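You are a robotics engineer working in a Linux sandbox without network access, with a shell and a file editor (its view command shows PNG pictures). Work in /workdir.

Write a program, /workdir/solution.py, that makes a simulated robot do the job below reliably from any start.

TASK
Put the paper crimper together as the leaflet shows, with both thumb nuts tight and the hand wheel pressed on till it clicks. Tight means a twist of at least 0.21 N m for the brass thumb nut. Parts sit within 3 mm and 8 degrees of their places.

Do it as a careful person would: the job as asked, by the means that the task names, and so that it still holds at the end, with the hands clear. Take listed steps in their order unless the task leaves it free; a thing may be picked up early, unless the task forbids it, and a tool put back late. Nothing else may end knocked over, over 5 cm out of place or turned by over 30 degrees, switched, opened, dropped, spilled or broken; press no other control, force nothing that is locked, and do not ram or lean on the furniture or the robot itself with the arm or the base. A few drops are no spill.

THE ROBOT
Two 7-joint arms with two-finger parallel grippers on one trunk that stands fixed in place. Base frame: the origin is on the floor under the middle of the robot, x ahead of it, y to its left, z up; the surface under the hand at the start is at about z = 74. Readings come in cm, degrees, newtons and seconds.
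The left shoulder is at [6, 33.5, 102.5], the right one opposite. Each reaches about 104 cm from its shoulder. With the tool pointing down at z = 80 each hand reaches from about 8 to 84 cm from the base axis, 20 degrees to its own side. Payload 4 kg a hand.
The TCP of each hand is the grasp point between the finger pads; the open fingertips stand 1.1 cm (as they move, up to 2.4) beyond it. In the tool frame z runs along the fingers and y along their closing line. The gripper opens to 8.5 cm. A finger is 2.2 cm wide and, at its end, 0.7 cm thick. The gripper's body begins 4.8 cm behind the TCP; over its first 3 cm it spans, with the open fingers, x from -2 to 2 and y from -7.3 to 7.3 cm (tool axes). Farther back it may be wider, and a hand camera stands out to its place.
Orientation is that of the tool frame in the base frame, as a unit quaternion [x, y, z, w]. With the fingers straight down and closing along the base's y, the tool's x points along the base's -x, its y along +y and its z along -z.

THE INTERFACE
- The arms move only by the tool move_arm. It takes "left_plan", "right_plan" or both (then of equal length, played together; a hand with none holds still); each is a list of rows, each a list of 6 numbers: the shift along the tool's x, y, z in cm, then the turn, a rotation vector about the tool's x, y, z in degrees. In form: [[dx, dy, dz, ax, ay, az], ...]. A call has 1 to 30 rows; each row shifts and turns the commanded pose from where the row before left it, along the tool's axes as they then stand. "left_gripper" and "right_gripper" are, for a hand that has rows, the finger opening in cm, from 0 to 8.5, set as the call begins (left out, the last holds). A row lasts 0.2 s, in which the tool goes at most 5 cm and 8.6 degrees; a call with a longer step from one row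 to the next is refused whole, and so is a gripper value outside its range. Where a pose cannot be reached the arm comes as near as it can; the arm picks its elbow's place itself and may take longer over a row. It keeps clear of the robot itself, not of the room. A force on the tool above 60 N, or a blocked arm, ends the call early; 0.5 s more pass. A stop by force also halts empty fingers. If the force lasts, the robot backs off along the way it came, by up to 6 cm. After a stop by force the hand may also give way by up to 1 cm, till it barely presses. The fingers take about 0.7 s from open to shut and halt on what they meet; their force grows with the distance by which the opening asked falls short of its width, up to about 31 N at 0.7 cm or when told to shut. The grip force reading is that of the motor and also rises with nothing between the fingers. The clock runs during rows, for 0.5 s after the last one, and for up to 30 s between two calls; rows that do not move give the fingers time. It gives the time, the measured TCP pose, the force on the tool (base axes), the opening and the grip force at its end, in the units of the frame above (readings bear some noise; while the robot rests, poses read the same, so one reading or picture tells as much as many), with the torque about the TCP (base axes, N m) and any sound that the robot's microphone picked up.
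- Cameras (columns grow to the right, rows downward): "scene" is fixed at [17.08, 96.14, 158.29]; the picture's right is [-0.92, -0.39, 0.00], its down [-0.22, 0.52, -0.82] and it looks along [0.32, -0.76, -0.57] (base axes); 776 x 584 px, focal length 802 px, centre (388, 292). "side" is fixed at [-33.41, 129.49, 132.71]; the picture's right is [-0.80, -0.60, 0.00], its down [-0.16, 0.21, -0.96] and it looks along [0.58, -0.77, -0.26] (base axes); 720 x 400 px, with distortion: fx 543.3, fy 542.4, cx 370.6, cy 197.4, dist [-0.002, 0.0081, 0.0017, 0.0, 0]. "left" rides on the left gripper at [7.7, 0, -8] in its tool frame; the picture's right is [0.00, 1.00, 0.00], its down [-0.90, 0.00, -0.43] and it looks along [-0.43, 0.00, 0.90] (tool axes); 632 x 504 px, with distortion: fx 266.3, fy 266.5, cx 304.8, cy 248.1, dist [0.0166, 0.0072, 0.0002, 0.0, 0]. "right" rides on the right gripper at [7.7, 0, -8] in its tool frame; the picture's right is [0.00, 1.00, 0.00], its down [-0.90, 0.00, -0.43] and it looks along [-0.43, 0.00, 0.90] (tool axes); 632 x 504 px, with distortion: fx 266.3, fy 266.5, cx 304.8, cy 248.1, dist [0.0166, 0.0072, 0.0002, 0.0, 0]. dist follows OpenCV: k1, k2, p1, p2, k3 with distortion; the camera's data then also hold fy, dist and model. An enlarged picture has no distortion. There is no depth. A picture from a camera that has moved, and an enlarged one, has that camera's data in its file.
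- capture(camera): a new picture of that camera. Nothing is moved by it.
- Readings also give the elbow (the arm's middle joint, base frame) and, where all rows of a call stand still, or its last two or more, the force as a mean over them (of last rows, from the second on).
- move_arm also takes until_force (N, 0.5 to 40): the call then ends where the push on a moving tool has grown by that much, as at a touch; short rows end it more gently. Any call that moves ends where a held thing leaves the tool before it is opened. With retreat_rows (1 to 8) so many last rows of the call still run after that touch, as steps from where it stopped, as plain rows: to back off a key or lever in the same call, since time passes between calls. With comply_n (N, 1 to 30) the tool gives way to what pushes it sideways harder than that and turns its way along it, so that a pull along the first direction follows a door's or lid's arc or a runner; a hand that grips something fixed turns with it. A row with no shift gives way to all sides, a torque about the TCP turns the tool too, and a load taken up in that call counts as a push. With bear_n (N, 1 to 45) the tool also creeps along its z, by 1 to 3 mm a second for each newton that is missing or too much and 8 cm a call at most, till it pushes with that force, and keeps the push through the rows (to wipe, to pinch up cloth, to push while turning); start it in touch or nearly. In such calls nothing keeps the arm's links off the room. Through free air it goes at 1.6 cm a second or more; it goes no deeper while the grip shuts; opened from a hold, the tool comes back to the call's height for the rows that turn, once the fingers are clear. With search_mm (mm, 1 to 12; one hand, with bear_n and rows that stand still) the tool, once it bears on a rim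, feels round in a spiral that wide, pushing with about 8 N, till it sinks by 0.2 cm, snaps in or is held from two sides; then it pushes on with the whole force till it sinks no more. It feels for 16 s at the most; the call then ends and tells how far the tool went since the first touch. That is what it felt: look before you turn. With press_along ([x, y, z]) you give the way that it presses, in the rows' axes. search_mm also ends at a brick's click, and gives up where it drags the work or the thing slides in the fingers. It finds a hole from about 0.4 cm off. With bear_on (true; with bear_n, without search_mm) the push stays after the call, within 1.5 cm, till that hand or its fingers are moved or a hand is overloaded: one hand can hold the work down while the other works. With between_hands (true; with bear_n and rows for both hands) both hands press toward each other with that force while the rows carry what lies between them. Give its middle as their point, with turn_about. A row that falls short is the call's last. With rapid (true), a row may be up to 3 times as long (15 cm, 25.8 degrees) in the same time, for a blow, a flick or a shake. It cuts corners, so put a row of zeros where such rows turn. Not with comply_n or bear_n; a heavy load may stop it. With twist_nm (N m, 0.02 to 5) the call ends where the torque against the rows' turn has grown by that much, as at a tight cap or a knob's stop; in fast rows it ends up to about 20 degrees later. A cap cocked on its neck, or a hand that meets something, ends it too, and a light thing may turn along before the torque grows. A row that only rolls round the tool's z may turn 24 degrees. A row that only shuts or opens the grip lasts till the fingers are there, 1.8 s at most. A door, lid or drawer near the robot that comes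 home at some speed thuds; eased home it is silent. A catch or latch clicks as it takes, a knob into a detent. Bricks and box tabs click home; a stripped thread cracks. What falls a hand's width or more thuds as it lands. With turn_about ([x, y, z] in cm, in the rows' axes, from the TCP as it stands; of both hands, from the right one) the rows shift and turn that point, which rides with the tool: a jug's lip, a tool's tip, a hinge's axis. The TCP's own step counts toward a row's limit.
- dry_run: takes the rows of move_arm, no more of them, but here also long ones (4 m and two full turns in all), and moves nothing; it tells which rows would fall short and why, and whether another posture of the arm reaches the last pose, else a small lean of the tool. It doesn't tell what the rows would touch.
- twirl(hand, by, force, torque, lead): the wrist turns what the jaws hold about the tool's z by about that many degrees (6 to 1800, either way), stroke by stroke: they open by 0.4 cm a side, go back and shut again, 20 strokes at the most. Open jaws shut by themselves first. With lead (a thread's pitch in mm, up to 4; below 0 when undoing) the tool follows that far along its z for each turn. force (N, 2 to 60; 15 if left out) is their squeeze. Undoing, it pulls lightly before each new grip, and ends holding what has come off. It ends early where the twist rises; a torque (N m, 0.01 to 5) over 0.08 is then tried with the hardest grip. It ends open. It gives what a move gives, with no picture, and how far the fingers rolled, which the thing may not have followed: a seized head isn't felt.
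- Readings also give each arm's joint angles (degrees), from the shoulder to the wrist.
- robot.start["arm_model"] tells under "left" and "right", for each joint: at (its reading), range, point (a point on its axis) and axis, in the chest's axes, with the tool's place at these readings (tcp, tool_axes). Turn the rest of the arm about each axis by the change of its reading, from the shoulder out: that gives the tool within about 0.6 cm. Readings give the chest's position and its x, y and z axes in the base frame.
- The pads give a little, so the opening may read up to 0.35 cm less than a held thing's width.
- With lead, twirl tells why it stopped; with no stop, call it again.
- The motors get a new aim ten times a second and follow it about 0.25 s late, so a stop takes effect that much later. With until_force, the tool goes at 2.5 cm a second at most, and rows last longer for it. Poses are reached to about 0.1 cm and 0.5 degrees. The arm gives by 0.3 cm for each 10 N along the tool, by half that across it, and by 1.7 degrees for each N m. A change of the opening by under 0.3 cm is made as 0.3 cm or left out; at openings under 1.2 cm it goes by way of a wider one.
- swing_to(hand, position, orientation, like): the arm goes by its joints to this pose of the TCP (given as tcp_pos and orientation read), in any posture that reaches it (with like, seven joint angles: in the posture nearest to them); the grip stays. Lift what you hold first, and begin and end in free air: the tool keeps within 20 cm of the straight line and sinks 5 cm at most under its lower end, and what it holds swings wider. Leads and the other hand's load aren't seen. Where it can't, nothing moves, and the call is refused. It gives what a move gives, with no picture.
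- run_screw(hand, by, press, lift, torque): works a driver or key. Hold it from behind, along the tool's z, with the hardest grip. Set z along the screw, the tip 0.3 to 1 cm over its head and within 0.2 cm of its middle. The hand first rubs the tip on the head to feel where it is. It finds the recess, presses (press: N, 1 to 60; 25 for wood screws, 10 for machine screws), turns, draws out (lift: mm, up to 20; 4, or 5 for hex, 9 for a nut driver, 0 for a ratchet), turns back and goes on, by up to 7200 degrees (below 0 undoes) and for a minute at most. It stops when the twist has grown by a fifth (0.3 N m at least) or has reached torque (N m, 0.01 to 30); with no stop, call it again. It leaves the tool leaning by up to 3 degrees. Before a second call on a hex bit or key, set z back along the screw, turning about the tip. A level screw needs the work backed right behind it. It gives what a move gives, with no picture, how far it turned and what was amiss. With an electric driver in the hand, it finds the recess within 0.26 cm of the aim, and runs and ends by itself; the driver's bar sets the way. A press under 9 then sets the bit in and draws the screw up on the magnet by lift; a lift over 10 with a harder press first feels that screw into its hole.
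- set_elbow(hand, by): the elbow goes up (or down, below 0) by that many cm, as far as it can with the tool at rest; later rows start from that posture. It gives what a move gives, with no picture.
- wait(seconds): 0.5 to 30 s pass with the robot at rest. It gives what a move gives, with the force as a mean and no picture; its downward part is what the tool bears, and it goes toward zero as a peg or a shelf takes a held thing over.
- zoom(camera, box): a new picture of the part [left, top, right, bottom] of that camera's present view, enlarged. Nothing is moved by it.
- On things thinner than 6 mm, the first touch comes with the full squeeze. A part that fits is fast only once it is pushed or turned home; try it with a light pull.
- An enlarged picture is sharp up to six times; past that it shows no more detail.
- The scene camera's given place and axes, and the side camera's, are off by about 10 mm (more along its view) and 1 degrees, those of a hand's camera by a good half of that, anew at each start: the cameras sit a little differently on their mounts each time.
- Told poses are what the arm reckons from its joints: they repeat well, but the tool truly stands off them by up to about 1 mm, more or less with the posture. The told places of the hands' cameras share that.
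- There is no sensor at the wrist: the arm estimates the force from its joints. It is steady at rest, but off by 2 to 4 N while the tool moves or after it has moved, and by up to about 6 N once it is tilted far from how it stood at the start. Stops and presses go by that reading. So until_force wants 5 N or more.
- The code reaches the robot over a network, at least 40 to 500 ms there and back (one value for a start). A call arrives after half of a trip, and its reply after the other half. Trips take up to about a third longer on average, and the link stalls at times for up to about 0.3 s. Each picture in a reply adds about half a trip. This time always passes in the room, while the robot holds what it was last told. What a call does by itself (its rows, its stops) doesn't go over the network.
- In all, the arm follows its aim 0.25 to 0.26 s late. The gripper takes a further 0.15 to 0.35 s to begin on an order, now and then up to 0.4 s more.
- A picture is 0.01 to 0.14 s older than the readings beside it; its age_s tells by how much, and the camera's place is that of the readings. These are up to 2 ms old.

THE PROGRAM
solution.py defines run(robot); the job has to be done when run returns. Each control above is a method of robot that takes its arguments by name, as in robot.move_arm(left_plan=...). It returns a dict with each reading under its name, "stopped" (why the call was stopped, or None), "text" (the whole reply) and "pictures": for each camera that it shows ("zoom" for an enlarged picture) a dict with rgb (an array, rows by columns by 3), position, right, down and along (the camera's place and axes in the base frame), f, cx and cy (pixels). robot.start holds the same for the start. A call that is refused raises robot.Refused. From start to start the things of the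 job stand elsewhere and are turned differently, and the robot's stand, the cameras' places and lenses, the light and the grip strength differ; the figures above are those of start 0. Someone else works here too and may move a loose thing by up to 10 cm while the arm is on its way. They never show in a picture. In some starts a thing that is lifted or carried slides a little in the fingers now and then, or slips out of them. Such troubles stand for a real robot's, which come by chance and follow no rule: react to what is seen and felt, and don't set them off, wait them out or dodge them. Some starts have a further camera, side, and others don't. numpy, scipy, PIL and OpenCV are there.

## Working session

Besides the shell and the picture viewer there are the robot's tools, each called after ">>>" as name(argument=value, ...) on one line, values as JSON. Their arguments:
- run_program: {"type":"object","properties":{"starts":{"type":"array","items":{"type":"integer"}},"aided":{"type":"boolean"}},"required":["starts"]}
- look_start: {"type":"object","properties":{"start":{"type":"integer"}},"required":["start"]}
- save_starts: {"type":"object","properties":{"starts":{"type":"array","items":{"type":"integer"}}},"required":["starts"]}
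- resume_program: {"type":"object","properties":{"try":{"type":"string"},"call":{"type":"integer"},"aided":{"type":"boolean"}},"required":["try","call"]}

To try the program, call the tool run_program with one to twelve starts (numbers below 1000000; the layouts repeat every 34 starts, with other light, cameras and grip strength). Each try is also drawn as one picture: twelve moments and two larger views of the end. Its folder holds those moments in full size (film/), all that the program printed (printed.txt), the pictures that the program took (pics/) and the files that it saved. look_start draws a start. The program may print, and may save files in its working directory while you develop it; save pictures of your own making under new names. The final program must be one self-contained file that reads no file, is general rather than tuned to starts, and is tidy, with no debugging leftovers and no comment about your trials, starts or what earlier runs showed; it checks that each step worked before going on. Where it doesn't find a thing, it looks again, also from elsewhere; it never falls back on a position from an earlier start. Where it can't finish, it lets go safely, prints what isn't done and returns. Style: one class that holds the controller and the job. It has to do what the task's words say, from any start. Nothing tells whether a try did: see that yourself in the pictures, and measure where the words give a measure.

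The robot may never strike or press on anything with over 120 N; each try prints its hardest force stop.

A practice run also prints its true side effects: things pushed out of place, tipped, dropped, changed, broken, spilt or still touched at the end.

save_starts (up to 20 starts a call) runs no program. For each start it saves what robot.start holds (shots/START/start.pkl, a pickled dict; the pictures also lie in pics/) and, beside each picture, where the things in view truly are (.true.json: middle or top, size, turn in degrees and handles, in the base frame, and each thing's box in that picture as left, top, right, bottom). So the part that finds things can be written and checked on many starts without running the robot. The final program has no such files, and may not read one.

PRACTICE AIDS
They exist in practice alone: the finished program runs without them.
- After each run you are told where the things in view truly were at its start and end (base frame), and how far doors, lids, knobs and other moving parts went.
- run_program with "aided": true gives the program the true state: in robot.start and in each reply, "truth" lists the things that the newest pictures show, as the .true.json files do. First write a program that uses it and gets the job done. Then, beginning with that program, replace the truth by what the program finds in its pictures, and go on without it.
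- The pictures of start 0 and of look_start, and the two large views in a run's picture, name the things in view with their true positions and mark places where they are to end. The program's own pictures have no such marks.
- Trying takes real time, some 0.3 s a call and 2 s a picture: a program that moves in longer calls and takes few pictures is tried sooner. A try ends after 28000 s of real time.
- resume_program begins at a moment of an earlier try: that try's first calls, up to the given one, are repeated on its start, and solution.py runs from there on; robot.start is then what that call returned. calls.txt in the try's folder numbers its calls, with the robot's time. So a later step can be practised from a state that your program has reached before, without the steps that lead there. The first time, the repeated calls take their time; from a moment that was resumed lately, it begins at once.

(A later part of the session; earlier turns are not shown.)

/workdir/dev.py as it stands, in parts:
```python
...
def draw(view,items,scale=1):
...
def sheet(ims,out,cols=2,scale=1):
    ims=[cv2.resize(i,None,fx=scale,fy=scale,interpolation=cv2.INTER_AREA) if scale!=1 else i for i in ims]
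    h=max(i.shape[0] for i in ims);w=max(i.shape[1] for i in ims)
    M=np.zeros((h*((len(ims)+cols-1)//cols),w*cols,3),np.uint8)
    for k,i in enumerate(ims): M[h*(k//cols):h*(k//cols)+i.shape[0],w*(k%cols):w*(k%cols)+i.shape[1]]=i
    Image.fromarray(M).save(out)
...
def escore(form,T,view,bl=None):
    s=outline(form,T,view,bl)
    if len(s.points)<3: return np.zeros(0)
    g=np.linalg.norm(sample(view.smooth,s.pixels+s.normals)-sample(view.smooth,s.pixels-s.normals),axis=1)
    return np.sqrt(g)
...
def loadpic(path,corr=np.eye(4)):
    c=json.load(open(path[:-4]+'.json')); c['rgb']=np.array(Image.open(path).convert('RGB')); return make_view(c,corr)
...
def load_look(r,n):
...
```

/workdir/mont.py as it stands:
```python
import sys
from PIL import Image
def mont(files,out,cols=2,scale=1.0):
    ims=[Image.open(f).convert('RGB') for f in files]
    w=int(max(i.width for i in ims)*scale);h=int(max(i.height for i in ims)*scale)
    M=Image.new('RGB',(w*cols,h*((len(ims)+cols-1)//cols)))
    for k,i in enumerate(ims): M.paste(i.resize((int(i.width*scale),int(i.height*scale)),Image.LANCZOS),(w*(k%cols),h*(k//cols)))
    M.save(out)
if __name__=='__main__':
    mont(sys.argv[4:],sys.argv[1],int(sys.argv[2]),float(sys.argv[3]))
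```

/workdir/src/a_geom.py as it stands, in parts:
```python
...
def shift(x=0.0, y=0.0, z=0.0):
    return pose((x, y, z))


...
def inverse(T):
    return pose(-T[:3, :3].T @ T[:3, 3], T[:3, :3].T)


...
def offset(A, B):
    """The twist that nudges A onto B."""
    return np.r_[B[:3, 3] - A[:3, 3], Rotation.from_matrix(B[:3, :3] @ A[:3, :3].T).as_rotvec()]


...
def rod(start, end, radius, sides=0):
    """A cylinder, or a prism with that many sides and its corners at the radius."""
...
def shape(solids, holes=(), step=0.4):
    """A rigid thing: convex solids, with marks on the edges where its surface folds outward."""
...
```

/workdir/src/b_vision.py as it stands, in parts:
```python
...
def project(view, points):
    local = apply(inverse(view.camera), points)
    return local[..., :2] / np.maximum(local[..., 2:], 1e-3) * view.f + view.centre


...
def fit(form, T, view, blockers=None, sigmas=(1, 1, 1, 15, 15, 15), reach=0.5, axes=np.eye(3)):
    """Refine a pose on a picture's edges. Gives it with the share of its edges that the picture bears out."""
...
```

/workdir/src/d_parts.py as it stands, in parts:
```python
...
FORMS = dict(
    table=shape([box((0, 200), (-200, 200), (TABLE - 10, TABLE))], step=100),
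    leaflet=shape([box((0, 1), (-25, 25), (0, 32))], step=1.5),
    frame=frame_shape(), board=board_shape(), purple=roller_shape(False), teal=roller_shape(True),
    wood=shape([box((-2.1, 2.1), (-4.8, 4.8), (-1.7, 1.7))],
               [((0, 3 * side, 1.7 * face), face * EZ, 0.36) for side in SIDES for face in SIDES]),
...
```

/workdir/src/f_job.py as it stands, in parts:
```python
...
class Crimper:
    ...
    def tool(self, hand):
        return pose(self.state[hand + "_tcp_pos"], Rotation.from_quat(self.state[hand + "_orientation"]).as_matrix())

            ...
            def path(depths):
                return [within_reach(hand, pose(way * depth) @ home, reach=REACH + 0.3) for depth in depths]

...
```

View /workdir/runs/011_start0/film.png

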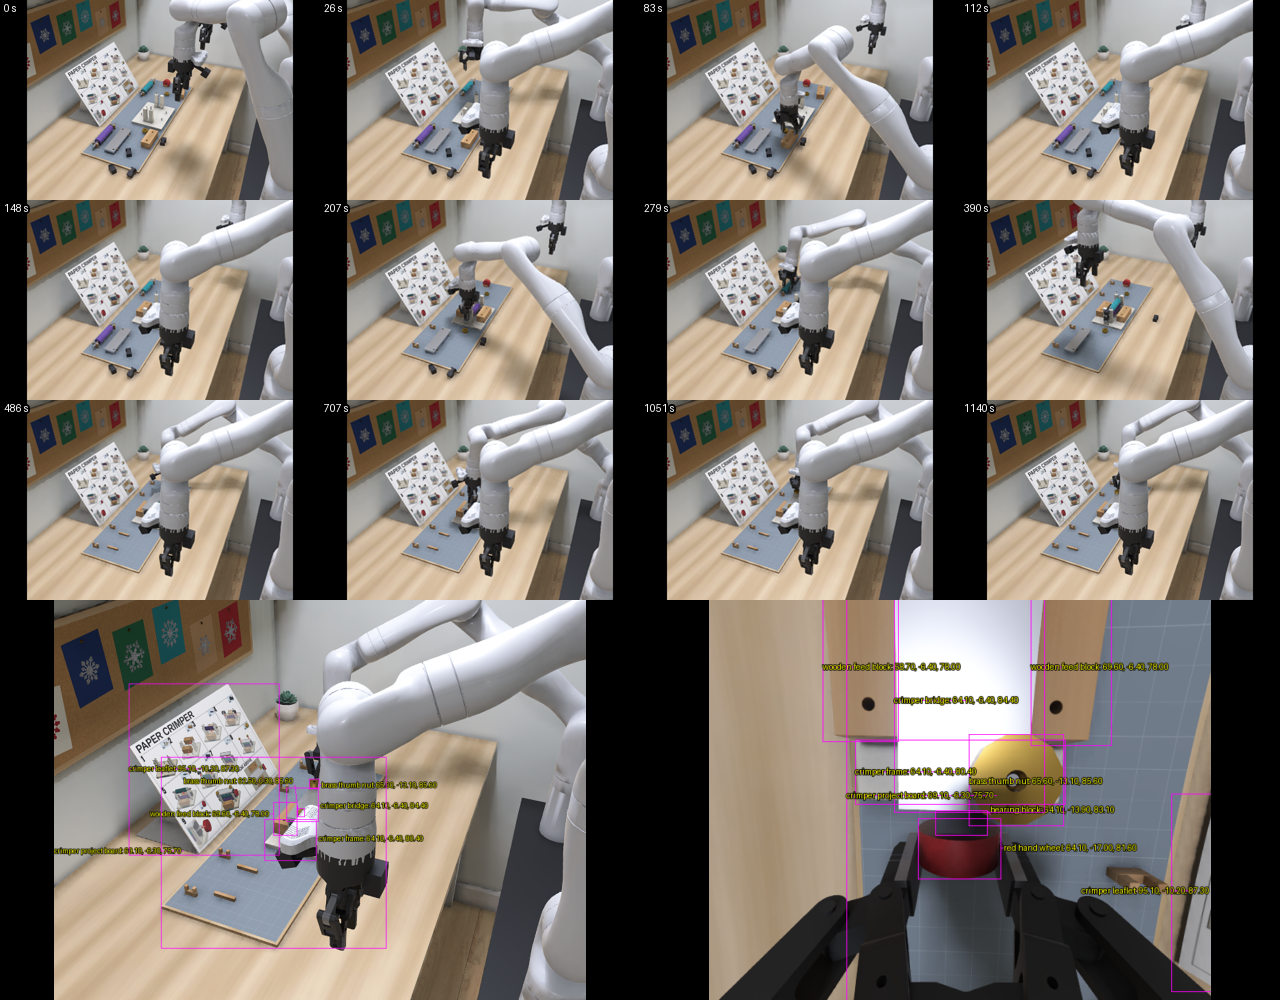

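```bash
cd /workdir; awk '/#187 /,/#203 /' runs/011_start0/log.txt | grep "^  #" | cut -c1-600; echo; awk '/#229 /,/#242 /' runs/011_start0/log.txt | grep "^  #" | cut -c1-500;echo; awk '/#250 /,/#284 /' runs/011_start0/log.txt | grep "^  #" | cut -c1-420
```

```text
  #187 t493.3  rplan=12 p[62.9, 0.23, 89.73] F[-1.1, 0.7, 1.0] M[-0.2, -0.18, 0.05] w2.69 g30.9  
  #189 t495.3  rplan=1 p[63.12, 0.34, 89.75] F[-0.5, 0.6, -1.6] M[-0.43, 0.09, -0.01] w2.69 g31.2  
  #190 t496.3  rplan=1 p[63.15, 0.32, 89.77] F[-0.8, 0.6, -2.6] M[-0.46, 0.1, -0.05] w2.69 g30.4  
  #191 t499.1  rplan=9 until_force=10 p[63.23, 0.34, 88.95] F[0.6, -0.3, 1.0] M[-0.15, 0.1, 0.0] w2.69 g30.7 stopped in row 9 (right hand): FORCE 
  #192 t516.6  rplan=8 bear_n=8 press_along=[-0.08, -0.0, 1.0] search_mm=2 p[63.15, 0.18, 88.88] F[1.0, 2.8, 8.1] M[-0.19, -0.09, 0.06] w2.69 g31.0  {'the right tool went since the first touch': [-0.08, -0.2, -0.07]}
  #194 t521.5  rplan=8 bear_n=6 p[62.88, 0.19, 88.33] F[-4.8, 1.6, 7.5] M[-0.23, -0.16, -0.03] w2.75 g30.4  
  #195 t581.3 twirl hand=right by=1200 force=15 torque=0.3 lead=1.0 p[62.9, 0.21, 88.3] F[-0.6, 0.3, 1.3] M[-0.13, 0.05, -0.08] w4.11 g0.0  {'fingers rolled': 770.0, 'strokes': 5}
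  #197 t654.9 twirl hand=right by=1200 force=15 torque=0.3 lead=1.0 p[62.88, 0.21, 88.21] F[-0.3, 2.8, -0.1] M[-0.59, -0.06, -0.11] w4.11 g0.1  {'fingers rolled': 900.0, 'strokes': 6}
  #199 t707.2 twirl hand=right by=1200 force=15 torque=0.3 lead=1.0 p[62.82, 0.14, 88.29] F[2.1, 0.0, -0.3] M[-0.08, 0.36, -0.18] w4.15 g0.1 the twist at the wrist rose to the torque asked for {'fingers rolled': 399.0, 'strokes': 5}
  #201 t728.8 twirl hand=right by=1200 force=15 torque=0.3 lead=1.0 p[62.76, 0.19, 88.77] F[-1.5, 1.4, 0.4] M[-0.52, -0.09, -0.07] w0.0 g24.8 the grip shut on nothing {'fingers rolled': 70.0, 'strokes': 2}
  #203 t731.6  rplan=3 rgripper=3.14 p[62.76, 0.17, 88.75] F[-0.8, 1.9, 1.1] M[-0.32, 0.01, -0.01] w3.2 g0.0  

  #229 t790.3  rplan=1 p[66.18, -13.16, 89.75] F[0.4, -0.7, -0.4] M[0.08, 0.23, -0.11] w2.69 g30.7  
  #230 t793.2  rplan=9 until_force=10 p[66.17, -13.12, 88.92] F[-2.0, 2.2, 0.3] M[-0.53, -0.01, 0.0] w2.69 g31.1 stopped in row 9 (right hand): FORCE 
  #231 t800.5  rplan=8 bear_n=8 press_along=[-0.08, 0.0, 1.0] search_mm=2 p[65.77, -13.34, 88.35] F[0.5, 1.8, 1.1] M[-0.34, 0.19, -0.01] w2.69 g30.8 stopped in row 8 (right hand): it sank and bears again, or is held from two sides; the commanded pose is now the measured one {'the right tool went since the first touch': [-0.43, -0.23, -0.55]}
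  #233 t805.3  rplan=8 bear_n=6 p[65.92, -13.11, 88.24] F[-1.3, 1.6, 5.1] M[-0.14, 0.04, -0.1] w2.75 g31.5  
  #234 t866.5 twirl hand=right by=1200 force=15 torque=0.3 lead=1.0 p[65.93, -13.21, 88.23] F[-0.7, -0.3, 0.9] M[0.1, 0.0, -0.12] w4.11 g0.0  {'fingers rolled': 790.0, 'strokes': 5}
  #236 t941.0 twirl hand=right by=1200 force=15 torque=0.3 lead=1.0 p[65.88, -13.25, 88.27] F[0.2, 1.1, -0.4] M[-0.38, 0.01, 0.01] w4.11 g0.1  {'fingers rolled': 900.0, 'strokes': 6}
  #238 t992.0 twirl hand=right by=1200 force=15 torque=0.3 lead=1.0 p[65.88, -13.25, 88.29] F[0.5, 1.0, -1.5] M[-0.3, -0.07, -0.14] w4.15 g0.1 the twist at the wrist rose to the torque asked for {'fingers rolled': 373.0, 'strokes': 5}
  #240 t1007.0 twirl hand=right by=1200 force=15 torque=0.3 lead=1.0 p[65.88, -13.26, 88.34] F[1.0, 1.0, -0.5] M[-0.3, 0.23, -0.12] w4.15 g0.0 the twist at the wrist rose to the torque asked for {'fingers rolled': 29.0, 'strokes': 2}
  #242 t1009.7  rplan=3 rgripper=3.14 p[65.89, -13.26, 88.35] F[1.1, 0.9, -0.6] M[-0.29, 0.25, -0.13] w3.16 g0.1  

  #250 t1027.7  rplan=9 p[64.52, -19.81, 82.88] F[0.9, 1.1, -0.2] M[-0.27, 0.22, -0.03] w4.28 g30.5  
  #252 t1029.7  rplan=1 p[64.57, -19.3, 82.82] F[-0.2, 0.6, 1.1] M[-0.3, -0.11, -0.23] w4.28 g30.7  
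  #253 t1030.7  rplan=1 p[64.46, -19.38, 82.77] F[-0.5, 1.3, 1.2] M[-0.44, -0.06, -0.09] w4.28 g30.5  
  #254 t1033.6  rplan=10 until_force=10 p[64.55, -17.17, 82.82] F[-1.1, -2.5, 0.9] M[-0.28, -0.06, -0.02] w4.28 g30.3  
  #255 t1050.8  rplan=8 bear_n=12 press_along=[1.0, -0.0, 0.01] search_mm=2 p[64.45, -17.09, 82.89] F[2.0, -4.5, -1.4] M[-0.48, 0.0, -0.01] w4.28 g30.8  {'the right tool went since the first touch': [-0.1, 0.06, 0.06]}
  #256 t1053.2  rplan=8 bear_n=25 press_along=[1.0, -0.0, 0.0] p[64.41, -14.6, 82.87] F[0.9, -14.4, -1.0] M[-0.25, 0.18, -0.01] w4.28 g31.0  {'heard': 'snap'}
  #258 t1055.1  rplan=2 p[64.26, -17.53, 82.91] F[1.3, 11.0, -2.4] M[-0.11, -0.15, -0.14] w4.28 g30.9  
  #260 t1056.9  rplan=1 p[64.31, -19.47, 82.89] F[-1.2, 7.9, 0.6] M[0.05, 0.11, 0.28] w4.28 g30.3  
  #261 t1057.9  rplan=1 p[64.32, -19.48, 82.87] F[-1.1, 9.3, 0.9] M[0.08, 0.09, 0.27] w4.28 g30.2  
  #262 t1061.1  rplan=10 until_force=10 p[64.43, -19.0, 82.79] F[-0.5, -0.1, 0.6] M[-0.2, 0.02, 0.03] w4.28 g30.5 stopped in row 10 (right hand): FORCE 
  #263 t1078.5  rplan=8 bear_n=12 press_along=[1.0, -0.0, 0.01] search_mm=2 p[64.35, -18.83, 82.96] F[-5.1, -7.0, -4.1] M[-0.34, -0.21, 0.04] w4.25 g30.5  {'the right tool went since the first touch': [-0.04, 0.18, 0.2]}
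  #264 t1080.9  rplan=8 bear_n=25 press_along=[1.0, -0.01, 0.01] p[64.55, -15.76, 82.97] F[1.1, -8.5, -6.3] M[-0.63, 0.24, -0.09] w4.28 g30.4  
  #266 t1082.8  rplan=2 p[64.18, -18.04, 82.98] F[0.7, 12.5, -3.1] M[-0.33, 0.21, -0.09] w4.28 g30.3  
  #268 t1084.7  rplan=1 p[64.24, -19.88, 82.96] F[-0.8, 7.2, -3.3] M[-0.17, 0.0, 0.05] w4.28 g30.4  
  #269 t1085.7  rplan=1 p[64.24, -19.88, 82.97] F[-1.0, 7.2, -4.4] M[-0.3, -0.07, -0.04] w4.28 g30.3  
  #270 t1086.8  rplan=1 p[64.23, -19.88, 82.97] F[-0.6, 6.2, -4.6] M[-0.34, -0.03, 0.06] w4.28 g30.5  
  #271 t1089.2  rplan=10 until_force=10 p[64.32, -19.45, 82.95] F[0.0, 0.9, -1.1] M[-0.34, 0.15, 0.1] w4.28 g30.5 stopped in row 8 (right hand): FORCE 
  #272 t1106.6  rplan=8 bear_n=12 press_along=[0.99, 0.01, 0.11] search_mm=2 p[64.26, -19.34, 82.98] F[2.6, -2.7, -4.4] M[-0.95, -0.18, -0.21] w4.25 g30.2  {'the right tool went since the first touch': [-0.04, 0.09, 0.04]}
  #273 t1109.0  rplan=8 bear_n=25 press_along=[1.0, 0.0, 0.09] p[64.15, -16.33, 82.95] F[-0.9, -8.3, -4.6] M[-0.53, -0.2, -0.24] w4.25 g30.7  
  #275 t1111.0  rplan=2 p[64.06, -18.44, 82.94] F[-1.5, 10.2, -6.3] M[-0.34, -0.2, -0.11] w4.28 g30.6  
  #277 t1112.9  rplan=1 p[64.3, -19.52, 82.9] F[-3.0, 6.9, -8.4] M[-0.59, -0.23, -0.06] w4.28 g30.6  
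  #278 t1113.9  rplan=1 p[64.3, -19.45, 83.05] F[-3.7, 2.5, -11.1] M[-0.12, 0.07, 0.2] w4.25 g30.2  
  #279 t1114.9  rplan=1 p[64.32, -19.45, 83.14] F[-3.0, 1.1, -12.8] M[-0.06, 0.17, 0.17] w4.25 g30.1  
  #280 t1118.0  rplan=10 until_force=10 p[64.6, -18.45, 82.91] F[-0.2, -1.4, -9.4] M[-0.16, -0.16, 0.09] w4.25 g30.3 stopped in row 10 (right hand): FORCE 
  #281 t1135.4  rplan=8 bear_n=12 press_along=[0.97, -0.0, 0.24] search_mm=2 p[64.57, -18.15, 82.92] F[1.6, -5.9, -3.2] M[-0.6, 0.26, -0.04] w4.25 g30.4  {'the right tool went since the first touch': [-0.03, 0.3, -0.02]}
  #282 t1137.8  rplan=8 bear_n=25 press_along=[0.97, -0.01, 0.23] p[64.5, -14.84, 82.92] F[0.3, -8.7, -1.6] M[-0.69, 0.0, -0.06] w4.25 g30.4  
  #284 t1139.7  rplan=2 p[64.13, -18.07, 82.94] F[-0.6, 10.7, -8.7] M[-0.41, -0.05, -0.24] w4.28 g30.2  
```

```bash
cd /workdir; grep "^  #" runs/011_start0/log.txt | awk '{n=substr($1,2)+0} n<186' | grep -E "until_force|bear_n" | cut -c1-330; ls -l --time-style=full-iso runs/011_start0/state_* | awk '{print $7,$9}' | cut -c1-8,35- | tr '\n' ' '
```

```text
  #26 t87.7  lplan=5 until_force=10 p[58.52, 11.49, 77.72] F[1.6, -0.4, 0.0] M[0.14, 0.19, 0.32] w5.13 g0.0  
  #33 t99.5  lplan=10 until_force=10 p[59.08, -6.55, 80.69] F[-0.7, 1.3, 0.2] M[-0.04, 0.04, 0.2] w4.22 g31.0 stopped in row 8 (left hand): FORCE 
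  #34 t102.4  lplan=8 bear_n=10 press_along=[0.01, 0.01, 1.0] search_mm=2 p[59.08, -6.55, 79.41] F[-0.9, 0.0, -0.5] M[-0.06, -0.16, 0.22] w4.22 g30.8 stopped in row 8 (left hand): it sank and bears again, or is held from two sides; the commanded pose is now the measured one {'the left tool went since the first touch': [0.0, 0.02
  #42 t120.4  rplan=5 until_force=10 p[58.9, -31.33, 77.76] F[0.1, 1.9, 2.2] M[-0.55, -0.08, -0.08] w5.13 g0.1  
  #50 t137.6  rplan=10 until_force=10 p[70.0, -6.45, 79.2] F[-1.5, 0.9, 2.4] M[-0.08, -0.03, 0.11] w4.22 g30.9  
  #58 t157.3  lplan=5 until_force=10 p[78.48, 17.28, 78.5] F[-0.5, -0.2, 2.6] M[-0.03, -0.08, 0.11] w3.91 g0.0  
  #64 t170.5  lplan=19 until_force=10 p[64.58, -6.24, 80.24] F[-3.4, -0.3, 0.3] M[-0.15, -0.04, -0.02] w2.96 g30.8  
  #71 t187.3  lplan=5 until_force=10 p[63.36, 21.99, 78.31] F[-0.4, 0.9, 1.2] M[-0.15, -0.07, 0.24] w4.59 g0.1  
  #79 t200.4  lplan=17 until_force=10 p[64.41, 0.86, 87.53] F[-0.4, 1.5, 1.1] M[-0.25, 0.0, 0.24] w3.64 g30.8 stopped in row 8 (left hand): FORCE 
  #80 t207.3  lplan=8 bear_n=10 press_along=[-0.0, 0.0, 1.0] search_mm=2 p[64.31, 0.97, 82.53] F[0.3, -1.8, 0.9] M[0.34, 0.08, 0.06] w3.64 g30.8 stopped in row 8 (left hand): it sank and bears again, or is held from two sides; the commanded pose is now the measured one {'the left tool went since the first touch': [-0.1, 0.12, -5
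  #89 t228.5  rplan=5 until_force=10 p[52.98, 8.95, 77.39] F[-1.7, 2.4, 0.0] M[-0.4, -0.31, -0.07] w4.59 g0.0  
  #96 t242.2  rplan=17 until_force=10 p[64.51, -13.85, 87.15] F[-1.2, 0.3, 1.3] M[-0.14, -0.02, -0.07] w3.64 g30.9 stopped in row 8 (right hand): FORCE 
  #97 t263.6  rplan=8 bear_n=10 press_along=[0.01, 0.0, 1.0] search_mm=2 p[64.53, -13.94, 82.25] F[-4.9, 2.4, 9.6] M[-0.18, -0.24, -0.23] w3.64 g30.7  {'the right tool went since the first touch': [0.01, -0.04, -0.02]}
  #105 t279.1  rplan=5 until_force=10 p[78.52, -29.09, 78.2] F[-0.2, 2.2, 2.6] M[-0.51, 0.24, 0.09] w3.84 g0.0  
  #111 t291.5  rplan=13 until_force=10 p[64.59, -6.56, 82.99] F[-2.2, 0.6, 1.4] M[-0.35, -0.05, 0.17] w2.96 g30.7  
  #119 t312.6  lplan=5 until_force=10 p[57.63, 33.06, 77.2] F[1.2, -1.9, 1.4] M[0.29, 0.07, 0.12] w3.16 g0.1  
  #125 t326.0  lplan=11 until_force=10 p[64.57, 2.2, 85.19] F[0.7, -0.3, 3.7] M[0.45, -0.14, 0.2] w2.21 g30.8  
  #132 t339.2  lplan=5 until_force=10 p[64.78, 31.17, 77.42] F[0.6, -0.5, 1.5] M[0.05, 0.04, 0.23] w4.59 g0.1  
  #137 t354.8  lplan=9 until_force=7 p[44.59, -6.62, 77.06] F[-0.8, -0.7, 3.3] M[0.13, -0.06, 0.19] w3.64 g31.0  
  #154 t405.2  rplan=5 until_force=10 p[44.76, -15.0, 77.12] F[-0.7, 0.5, 1.6] M[-0.26, 0.06, -0.06] w3.16 g0.1  
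  #160 t416.2  rplan=11 until_force=10 p[64.58, -15.61, 86.89] F[-0.1, -0.6, -0.4] M[-0.17, 0.01, 0.1] w2.21 g30.9 stopped in row 8 (right hand): FORCE 
  #161 t434.6  rplan=8 bear_n=10 press_along=[-0.01, -0.0, 1.0] search_mm=2 p[64.58, -15.6, 85.06] F[-2.3, 0.9, 8.3] M[-0.22, -0.23, -0.14] w2.21 g31.4  {'the right tool went since the first touch': [-0.01, 0.0, -0.01]}
  #169 t452.8  lplan=5 until_force=10 p[71.55, 17.14, 77.79] F[0.5, -1.6, 1.0] M[0.33, 0.04, 0.26] w5.71 g0.0  
  #176 t467.0  lplan=10 until_force=10 p[64.57, -6.39, 85.99] F[1.3, 0.3, 4.2] M[-0.05, 0.08, 0.19] w4.79 g30.4  
  #184 t485.7  rplan=5 until_force=10 p[66.12, -28.03, 77.86] F[0.3, 1.9, 0.5] M[-0.38, 0.05, -0.08] w3.6 g0.1  
10:01:22/state_0022.pkl 10:01:51/state_0037.pkl 10:02:19/state_0053.pkl 10:02:45/state_0067.pkl 10:03:18/state_0083.pkl 10:04:28/state_0100.pkl 10:04:56/state_0114.pkl 10:05:26/state_0128.pkl 10:05:48/state_0140.pkl 10:06:10/state_0149.pkl 10:07:09/state_0164.pkl 10:07:42/state_0179.pkl 10:14:16/state_0204.pkl 10:14:53/state_0218.pkl 10:20:15/state_0243.pkl 
```

```bash
cd /workdir/runs/011_start0; python3 ../../mont.py ../../v/a.png 4 0.75 ov_0075* ov_0081* ov_0123* ov_0062* ov_0188* ov_0193* ov_0196* ov_0200* ov_0228* ov_0232* ov_0251* ov_0257*
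```

```text
(no output)
```

View /workdir/v/a.png

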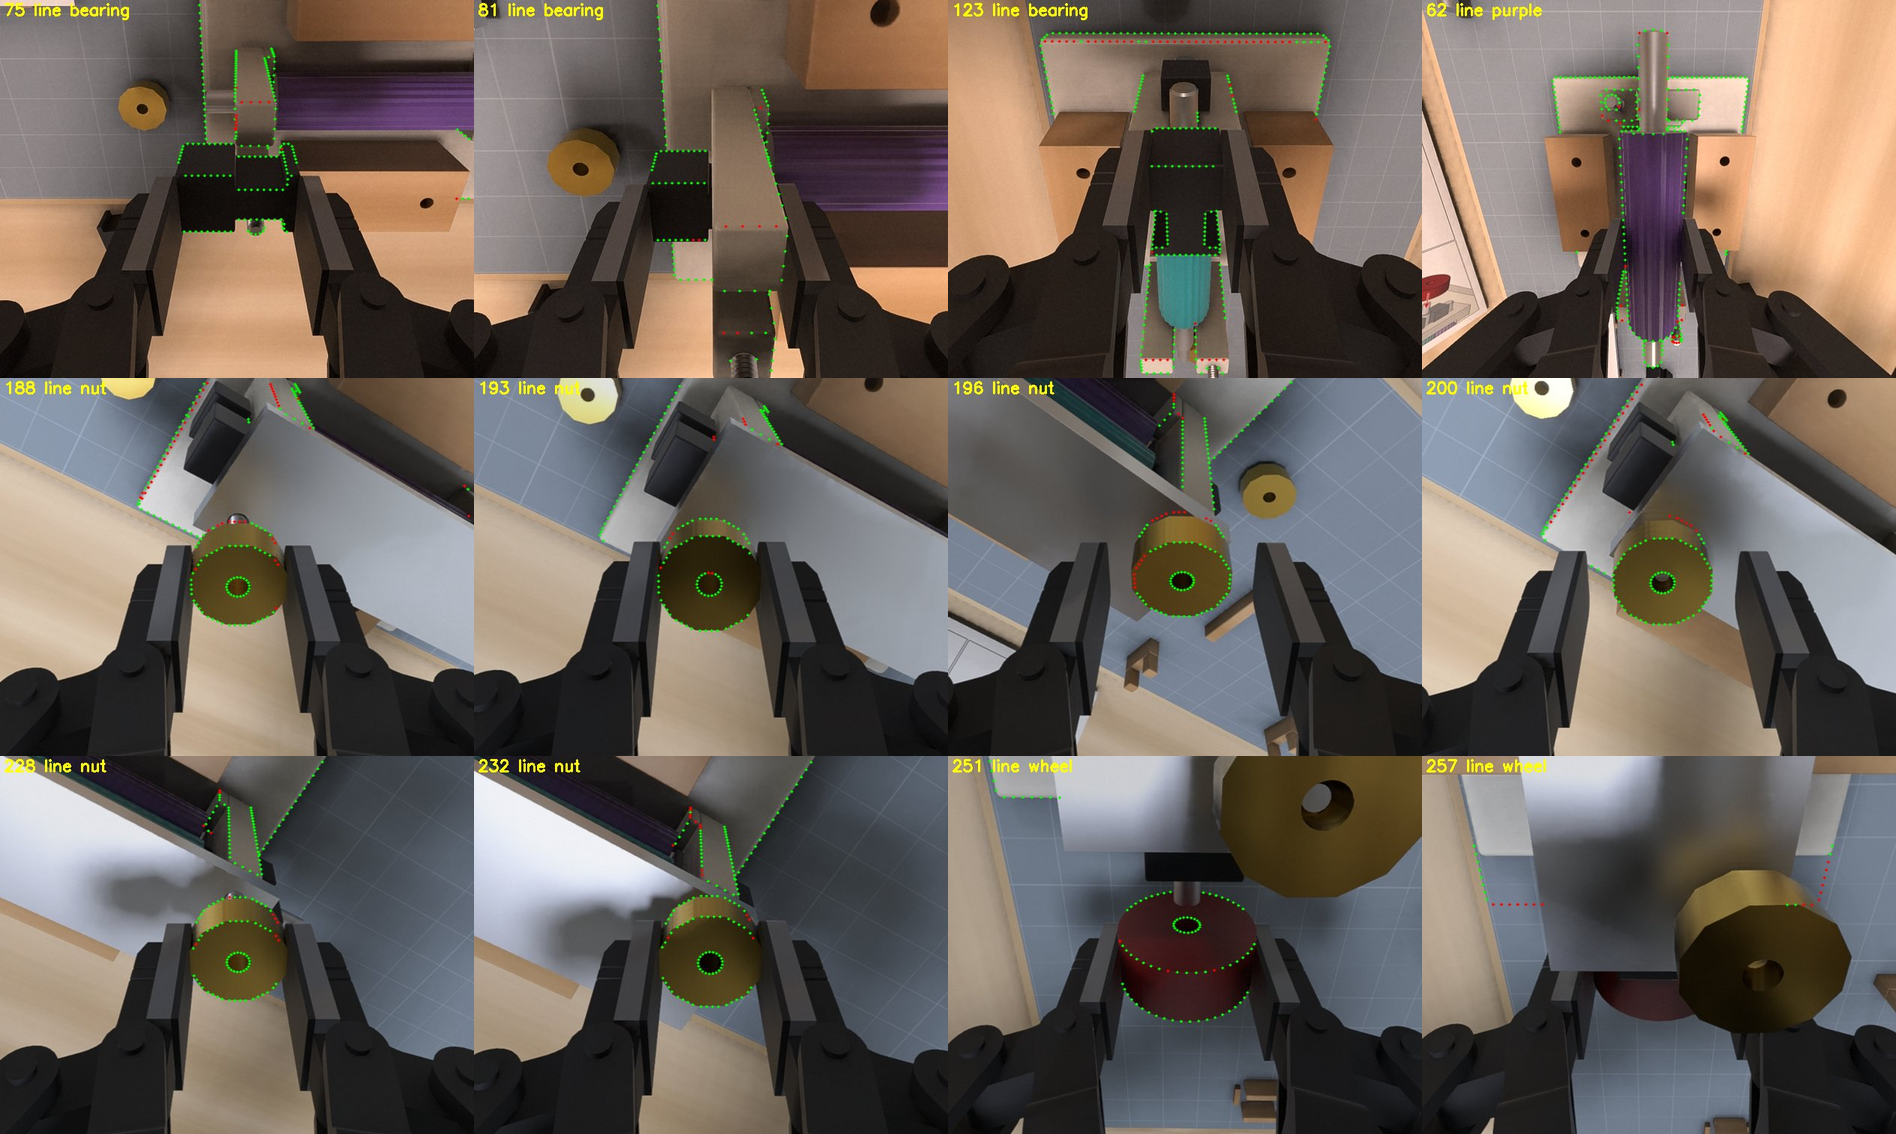

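```bash
cd /workdir; python3 - <<'E'
from dev import *
ims=[]
for n in (188,228):
    j,h,v=load_look('011',n); tool=j.tool(h); T0=tool@j.held.T
    for sig in ((0.1,0.1,0.06,.3,.4,.3),(0.5,0.1,0.5,.3,.4,3),(0.5,0.1,0.5,.5,8,3)):
        T,q=fit(FORMS['nut'],T0,v,v.blockers,sig,.3,tool[:3,:3])
        print(n,offset(inverse(tool)@T0,inverse(tool)@T)*np.repeat([1,57.3],3),q)
        im=draw(v,[(FORMS['nut'],T,v.blockers)],3); c=(project(v,T[:3,3])*3).astype(int)
        ims.append(im[c[1]-300:c[1]+300,c[0]-300:c[0]+300])
sheet(ims,'v/a.png',3)
E
```

```text
188 [ 0.006  0.116  0.002  0.01  -0.022 -0.001] 0.8190603852272034
188 [-0.107  0.118  0.12   0.004 -0.193 -0.044] 0.783579409122467
188 [-0.401  0.119  0.427 -0.019 -4.048  0.275] 0.8836688995361328
228 [ 0.034  0.092  0.006  0.035 -0.14  -0.002] 0.8401390910148621
228 [-0.308  0.096  0.344 -0.002 -0.031 -0.315] 0.6369226574897766
228 [-0.372  0.099  0.434  0.091 -4.803 -0.098] 0.8819301724433899
```

View /workdir/v/a.png

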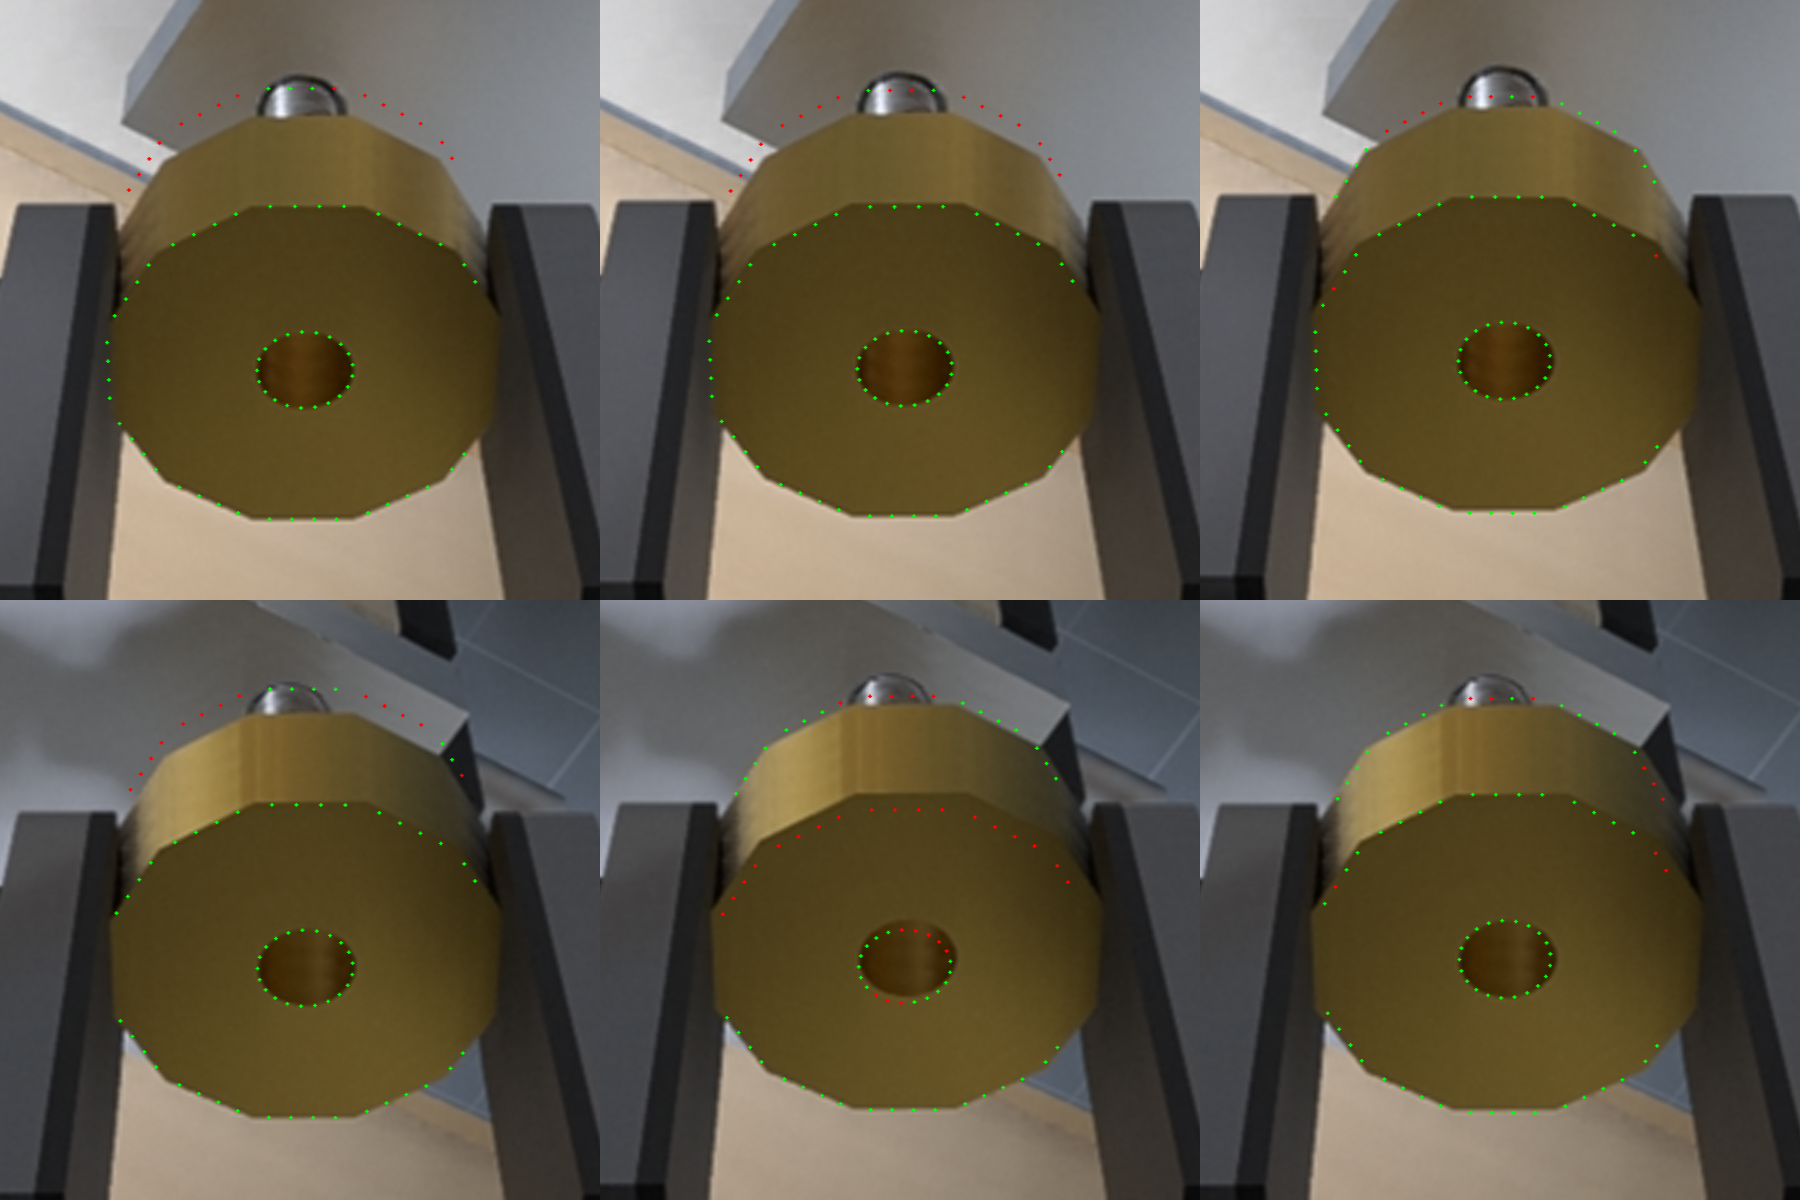

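```bash
cd /workdir; python3 - <<'E'
from dev import *
j,h,v=load_look('011',188); tool=j.tool(h); T0=tool@j.held.T@shift(0,0,0)
T0,q=fit(FORMS['nut'],T0,v,v.blockers,(0.1,0.1,0.06,.3,.4,.3),.3,tool[:3,:3]); up=np.sign(T0[2,2])
for hh in np.arange(.9,1.5,.05):
    F=shape([rod((0,0,up*(0.75-hh)),(0,0,up*.75),1.4,12)],step=.1); print(round(hh,2),round(escore(F,T0,v,v.blockers).mean(),4),end='; ')
ims=[]
for s in (0,12,18,3,5,7):
  for cam in ('side','scene'):
    f=f'shots/{s}/pics/000_{cam}.png'
    if not os.path.exists(f): continue
    for o in json.load(open(f[:-4]+'.true.json'))['things']:
        if 'nut' in o['name']:
            b=o['box']; c=((b[0]+b[2])//2,(b[1]+b[3])//2); ims.append(np.array(Image.open(f).convert('RGB').crop((c[0]-14,c[1]-14,c[0]+14,c[1]+14)).resize((224,224),Image.LANCZOS)))
a=Image.open('v/l2.png'); ims.append(np.array(a.crop((1120,520,1264,664)).resize((224,224),Image.LANCZOS).convert('RGB')))
ims.append(np.array(a.crop((740,620,884,764)).resize((224,224),Image.LANCZOS).convert('RGB')))
a=Image.open('v/l3.png'); ims.append(np.array(a.crop((680,80,824,224)).resize((224,224),Image.LANCZOS).convert('RGB')))
ims.append(np.array(a.crop((1010,130,1154,274)).resize((224,224),Image.LANCZOS).convert('RGB')))
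sheet(ims,'v/a.png',8)
E
```

```text
0.9 0.3532; 0.95 0.3642; 1.0 0.387; 1.05 0.4201; 1.1 0.4437; 1.15 0.4328; 1.2 0.4015; 1.25 0.3707; 1.3 0.3562; 1.35 0.3505; 1.4 0.3473; 1.45 0.35; Traceback (most recent call last):
  File "<stdin>", line 13, in <module>
KeyError: 'box'
```

View /workdir/v/a.png

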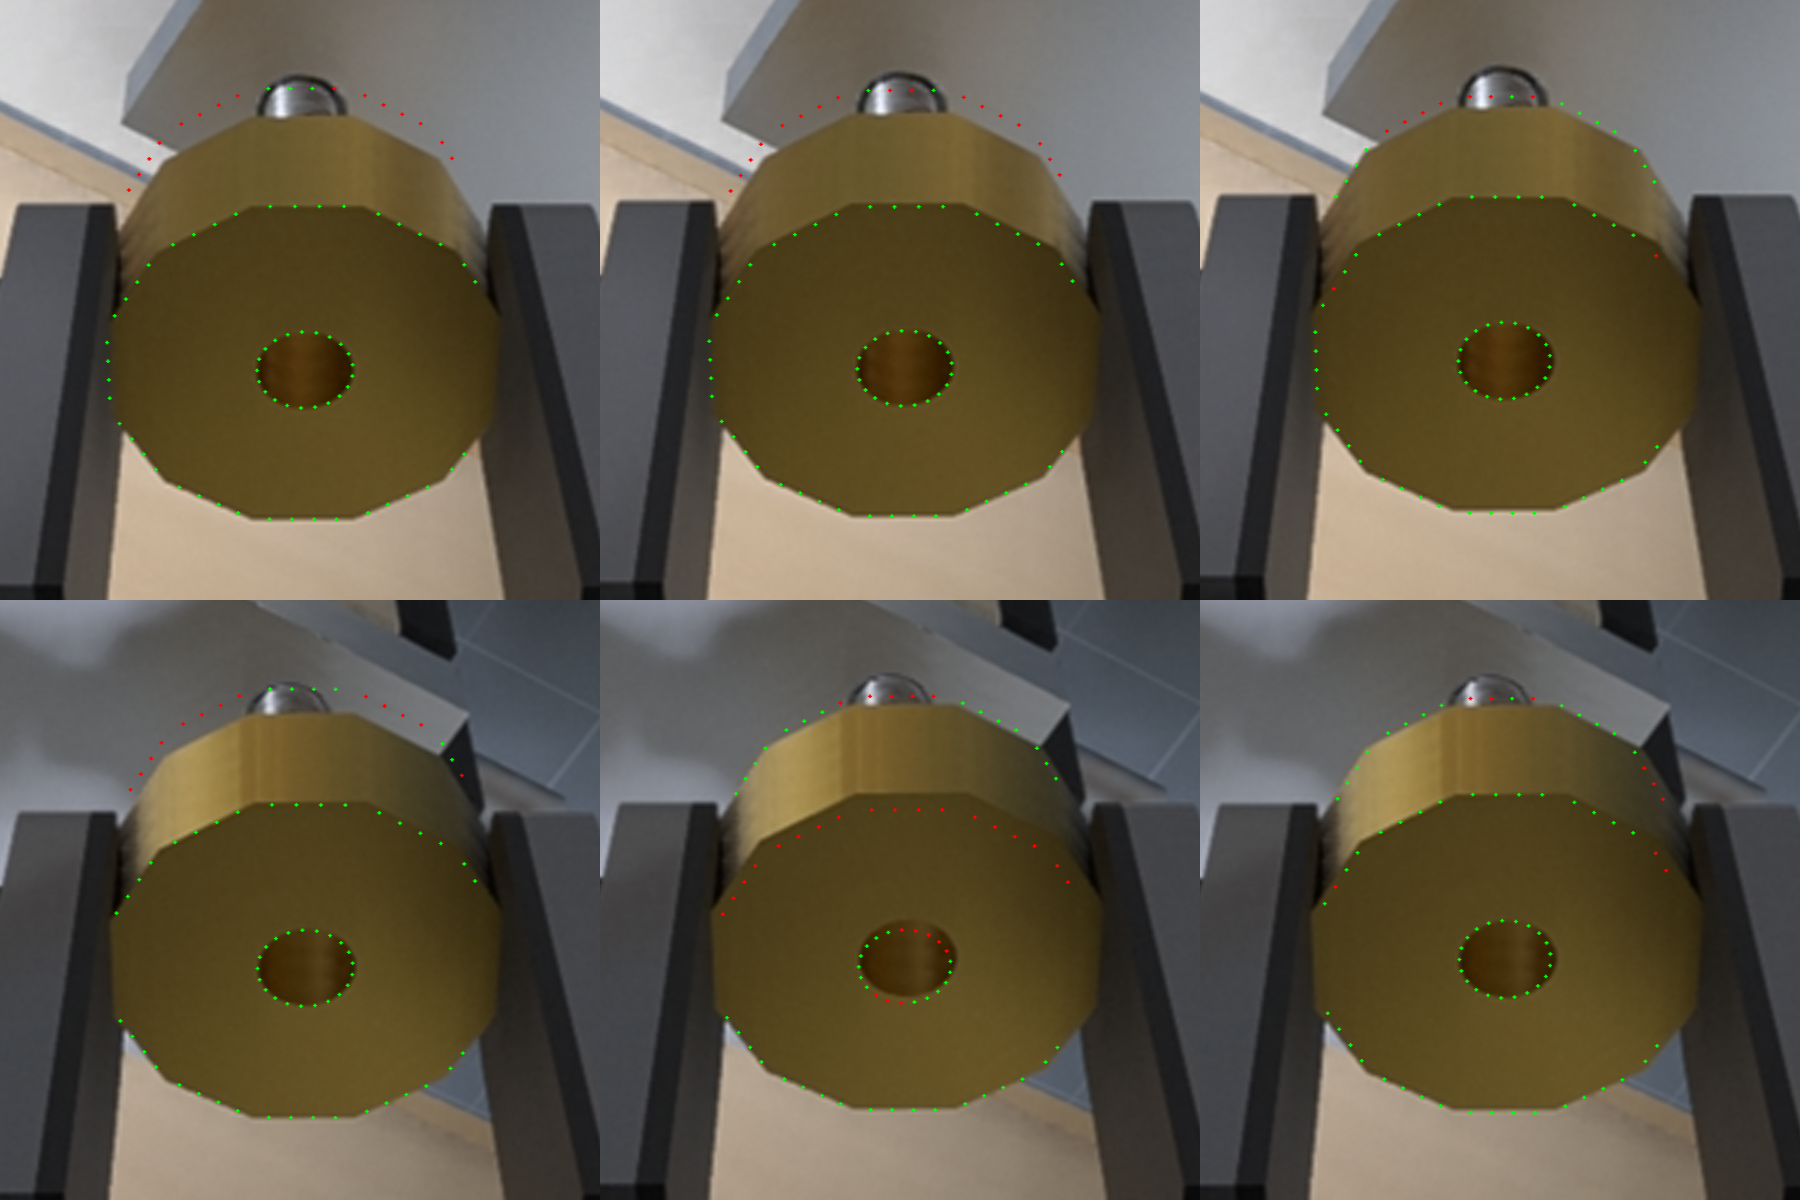

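```bash
cd /workdir; python3 - <<'E'
from dev import *
ims=[]
for s in range(20):
  for cam in ('side',):
    f=f'shots/{s}/pics/000_{cam}.png'
    if not os.path.exists(f): continue
    J=json.load(open(f[:-4]+'.true.json')); v=loadpic(f)
    for o in J['things']:
        if 'nut' in o['name']:
            c=project(v,np.array(o['centre'])).astype(int); ims.append(np.array(Image.open(f).convert('RGB').crop((c[0]-18,c[1]-18,c[0]+18,c[1]+18)).resize((224,224),Image.LANCZOS)))
ims=ims[:12]
a=Image.open('v/l2.png'); ims.append(np.array(a.crop((1120,500,1264,644)).resize((224,224),Image.LANCZOS).convert('RGB')))
ims.append(np.array(a.crop((790,620,934,764)).resize((224,224),Image.LANCZOS).convert('RGB')))
a=Image.open('v/l3.png'); ims.append(np.array(a.crop((710,80,854,224)).resize((224,224),Image.LANCZOS).convert('RGB')))
ims.append(np.array(a.crop((1060,130,1204,274)).resize((224,224),Image.LANCZOS).convert('RGB')))
sheet(ims,'v/b.png',8)
for s in (12,18): print([ (o['centre'],o['tilt'],o['foot_top_z']) for o in json.load(open(f'shots/{s}/pics/000_scene.true.json'))['things'] if 'nut' in o['name']])
E
```

```text
[([49.5, -30.4, 75.6], 0, [74.9, 76.4]), ([60.7, -38.8, 74.9], 15, [73.7, 76.1])]
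[([48.9, -24.5, 74.9], 20, [73.6, 76.3]), ([57.5, -24.8, 75.6], 0, [74.9, 76.4])]
```

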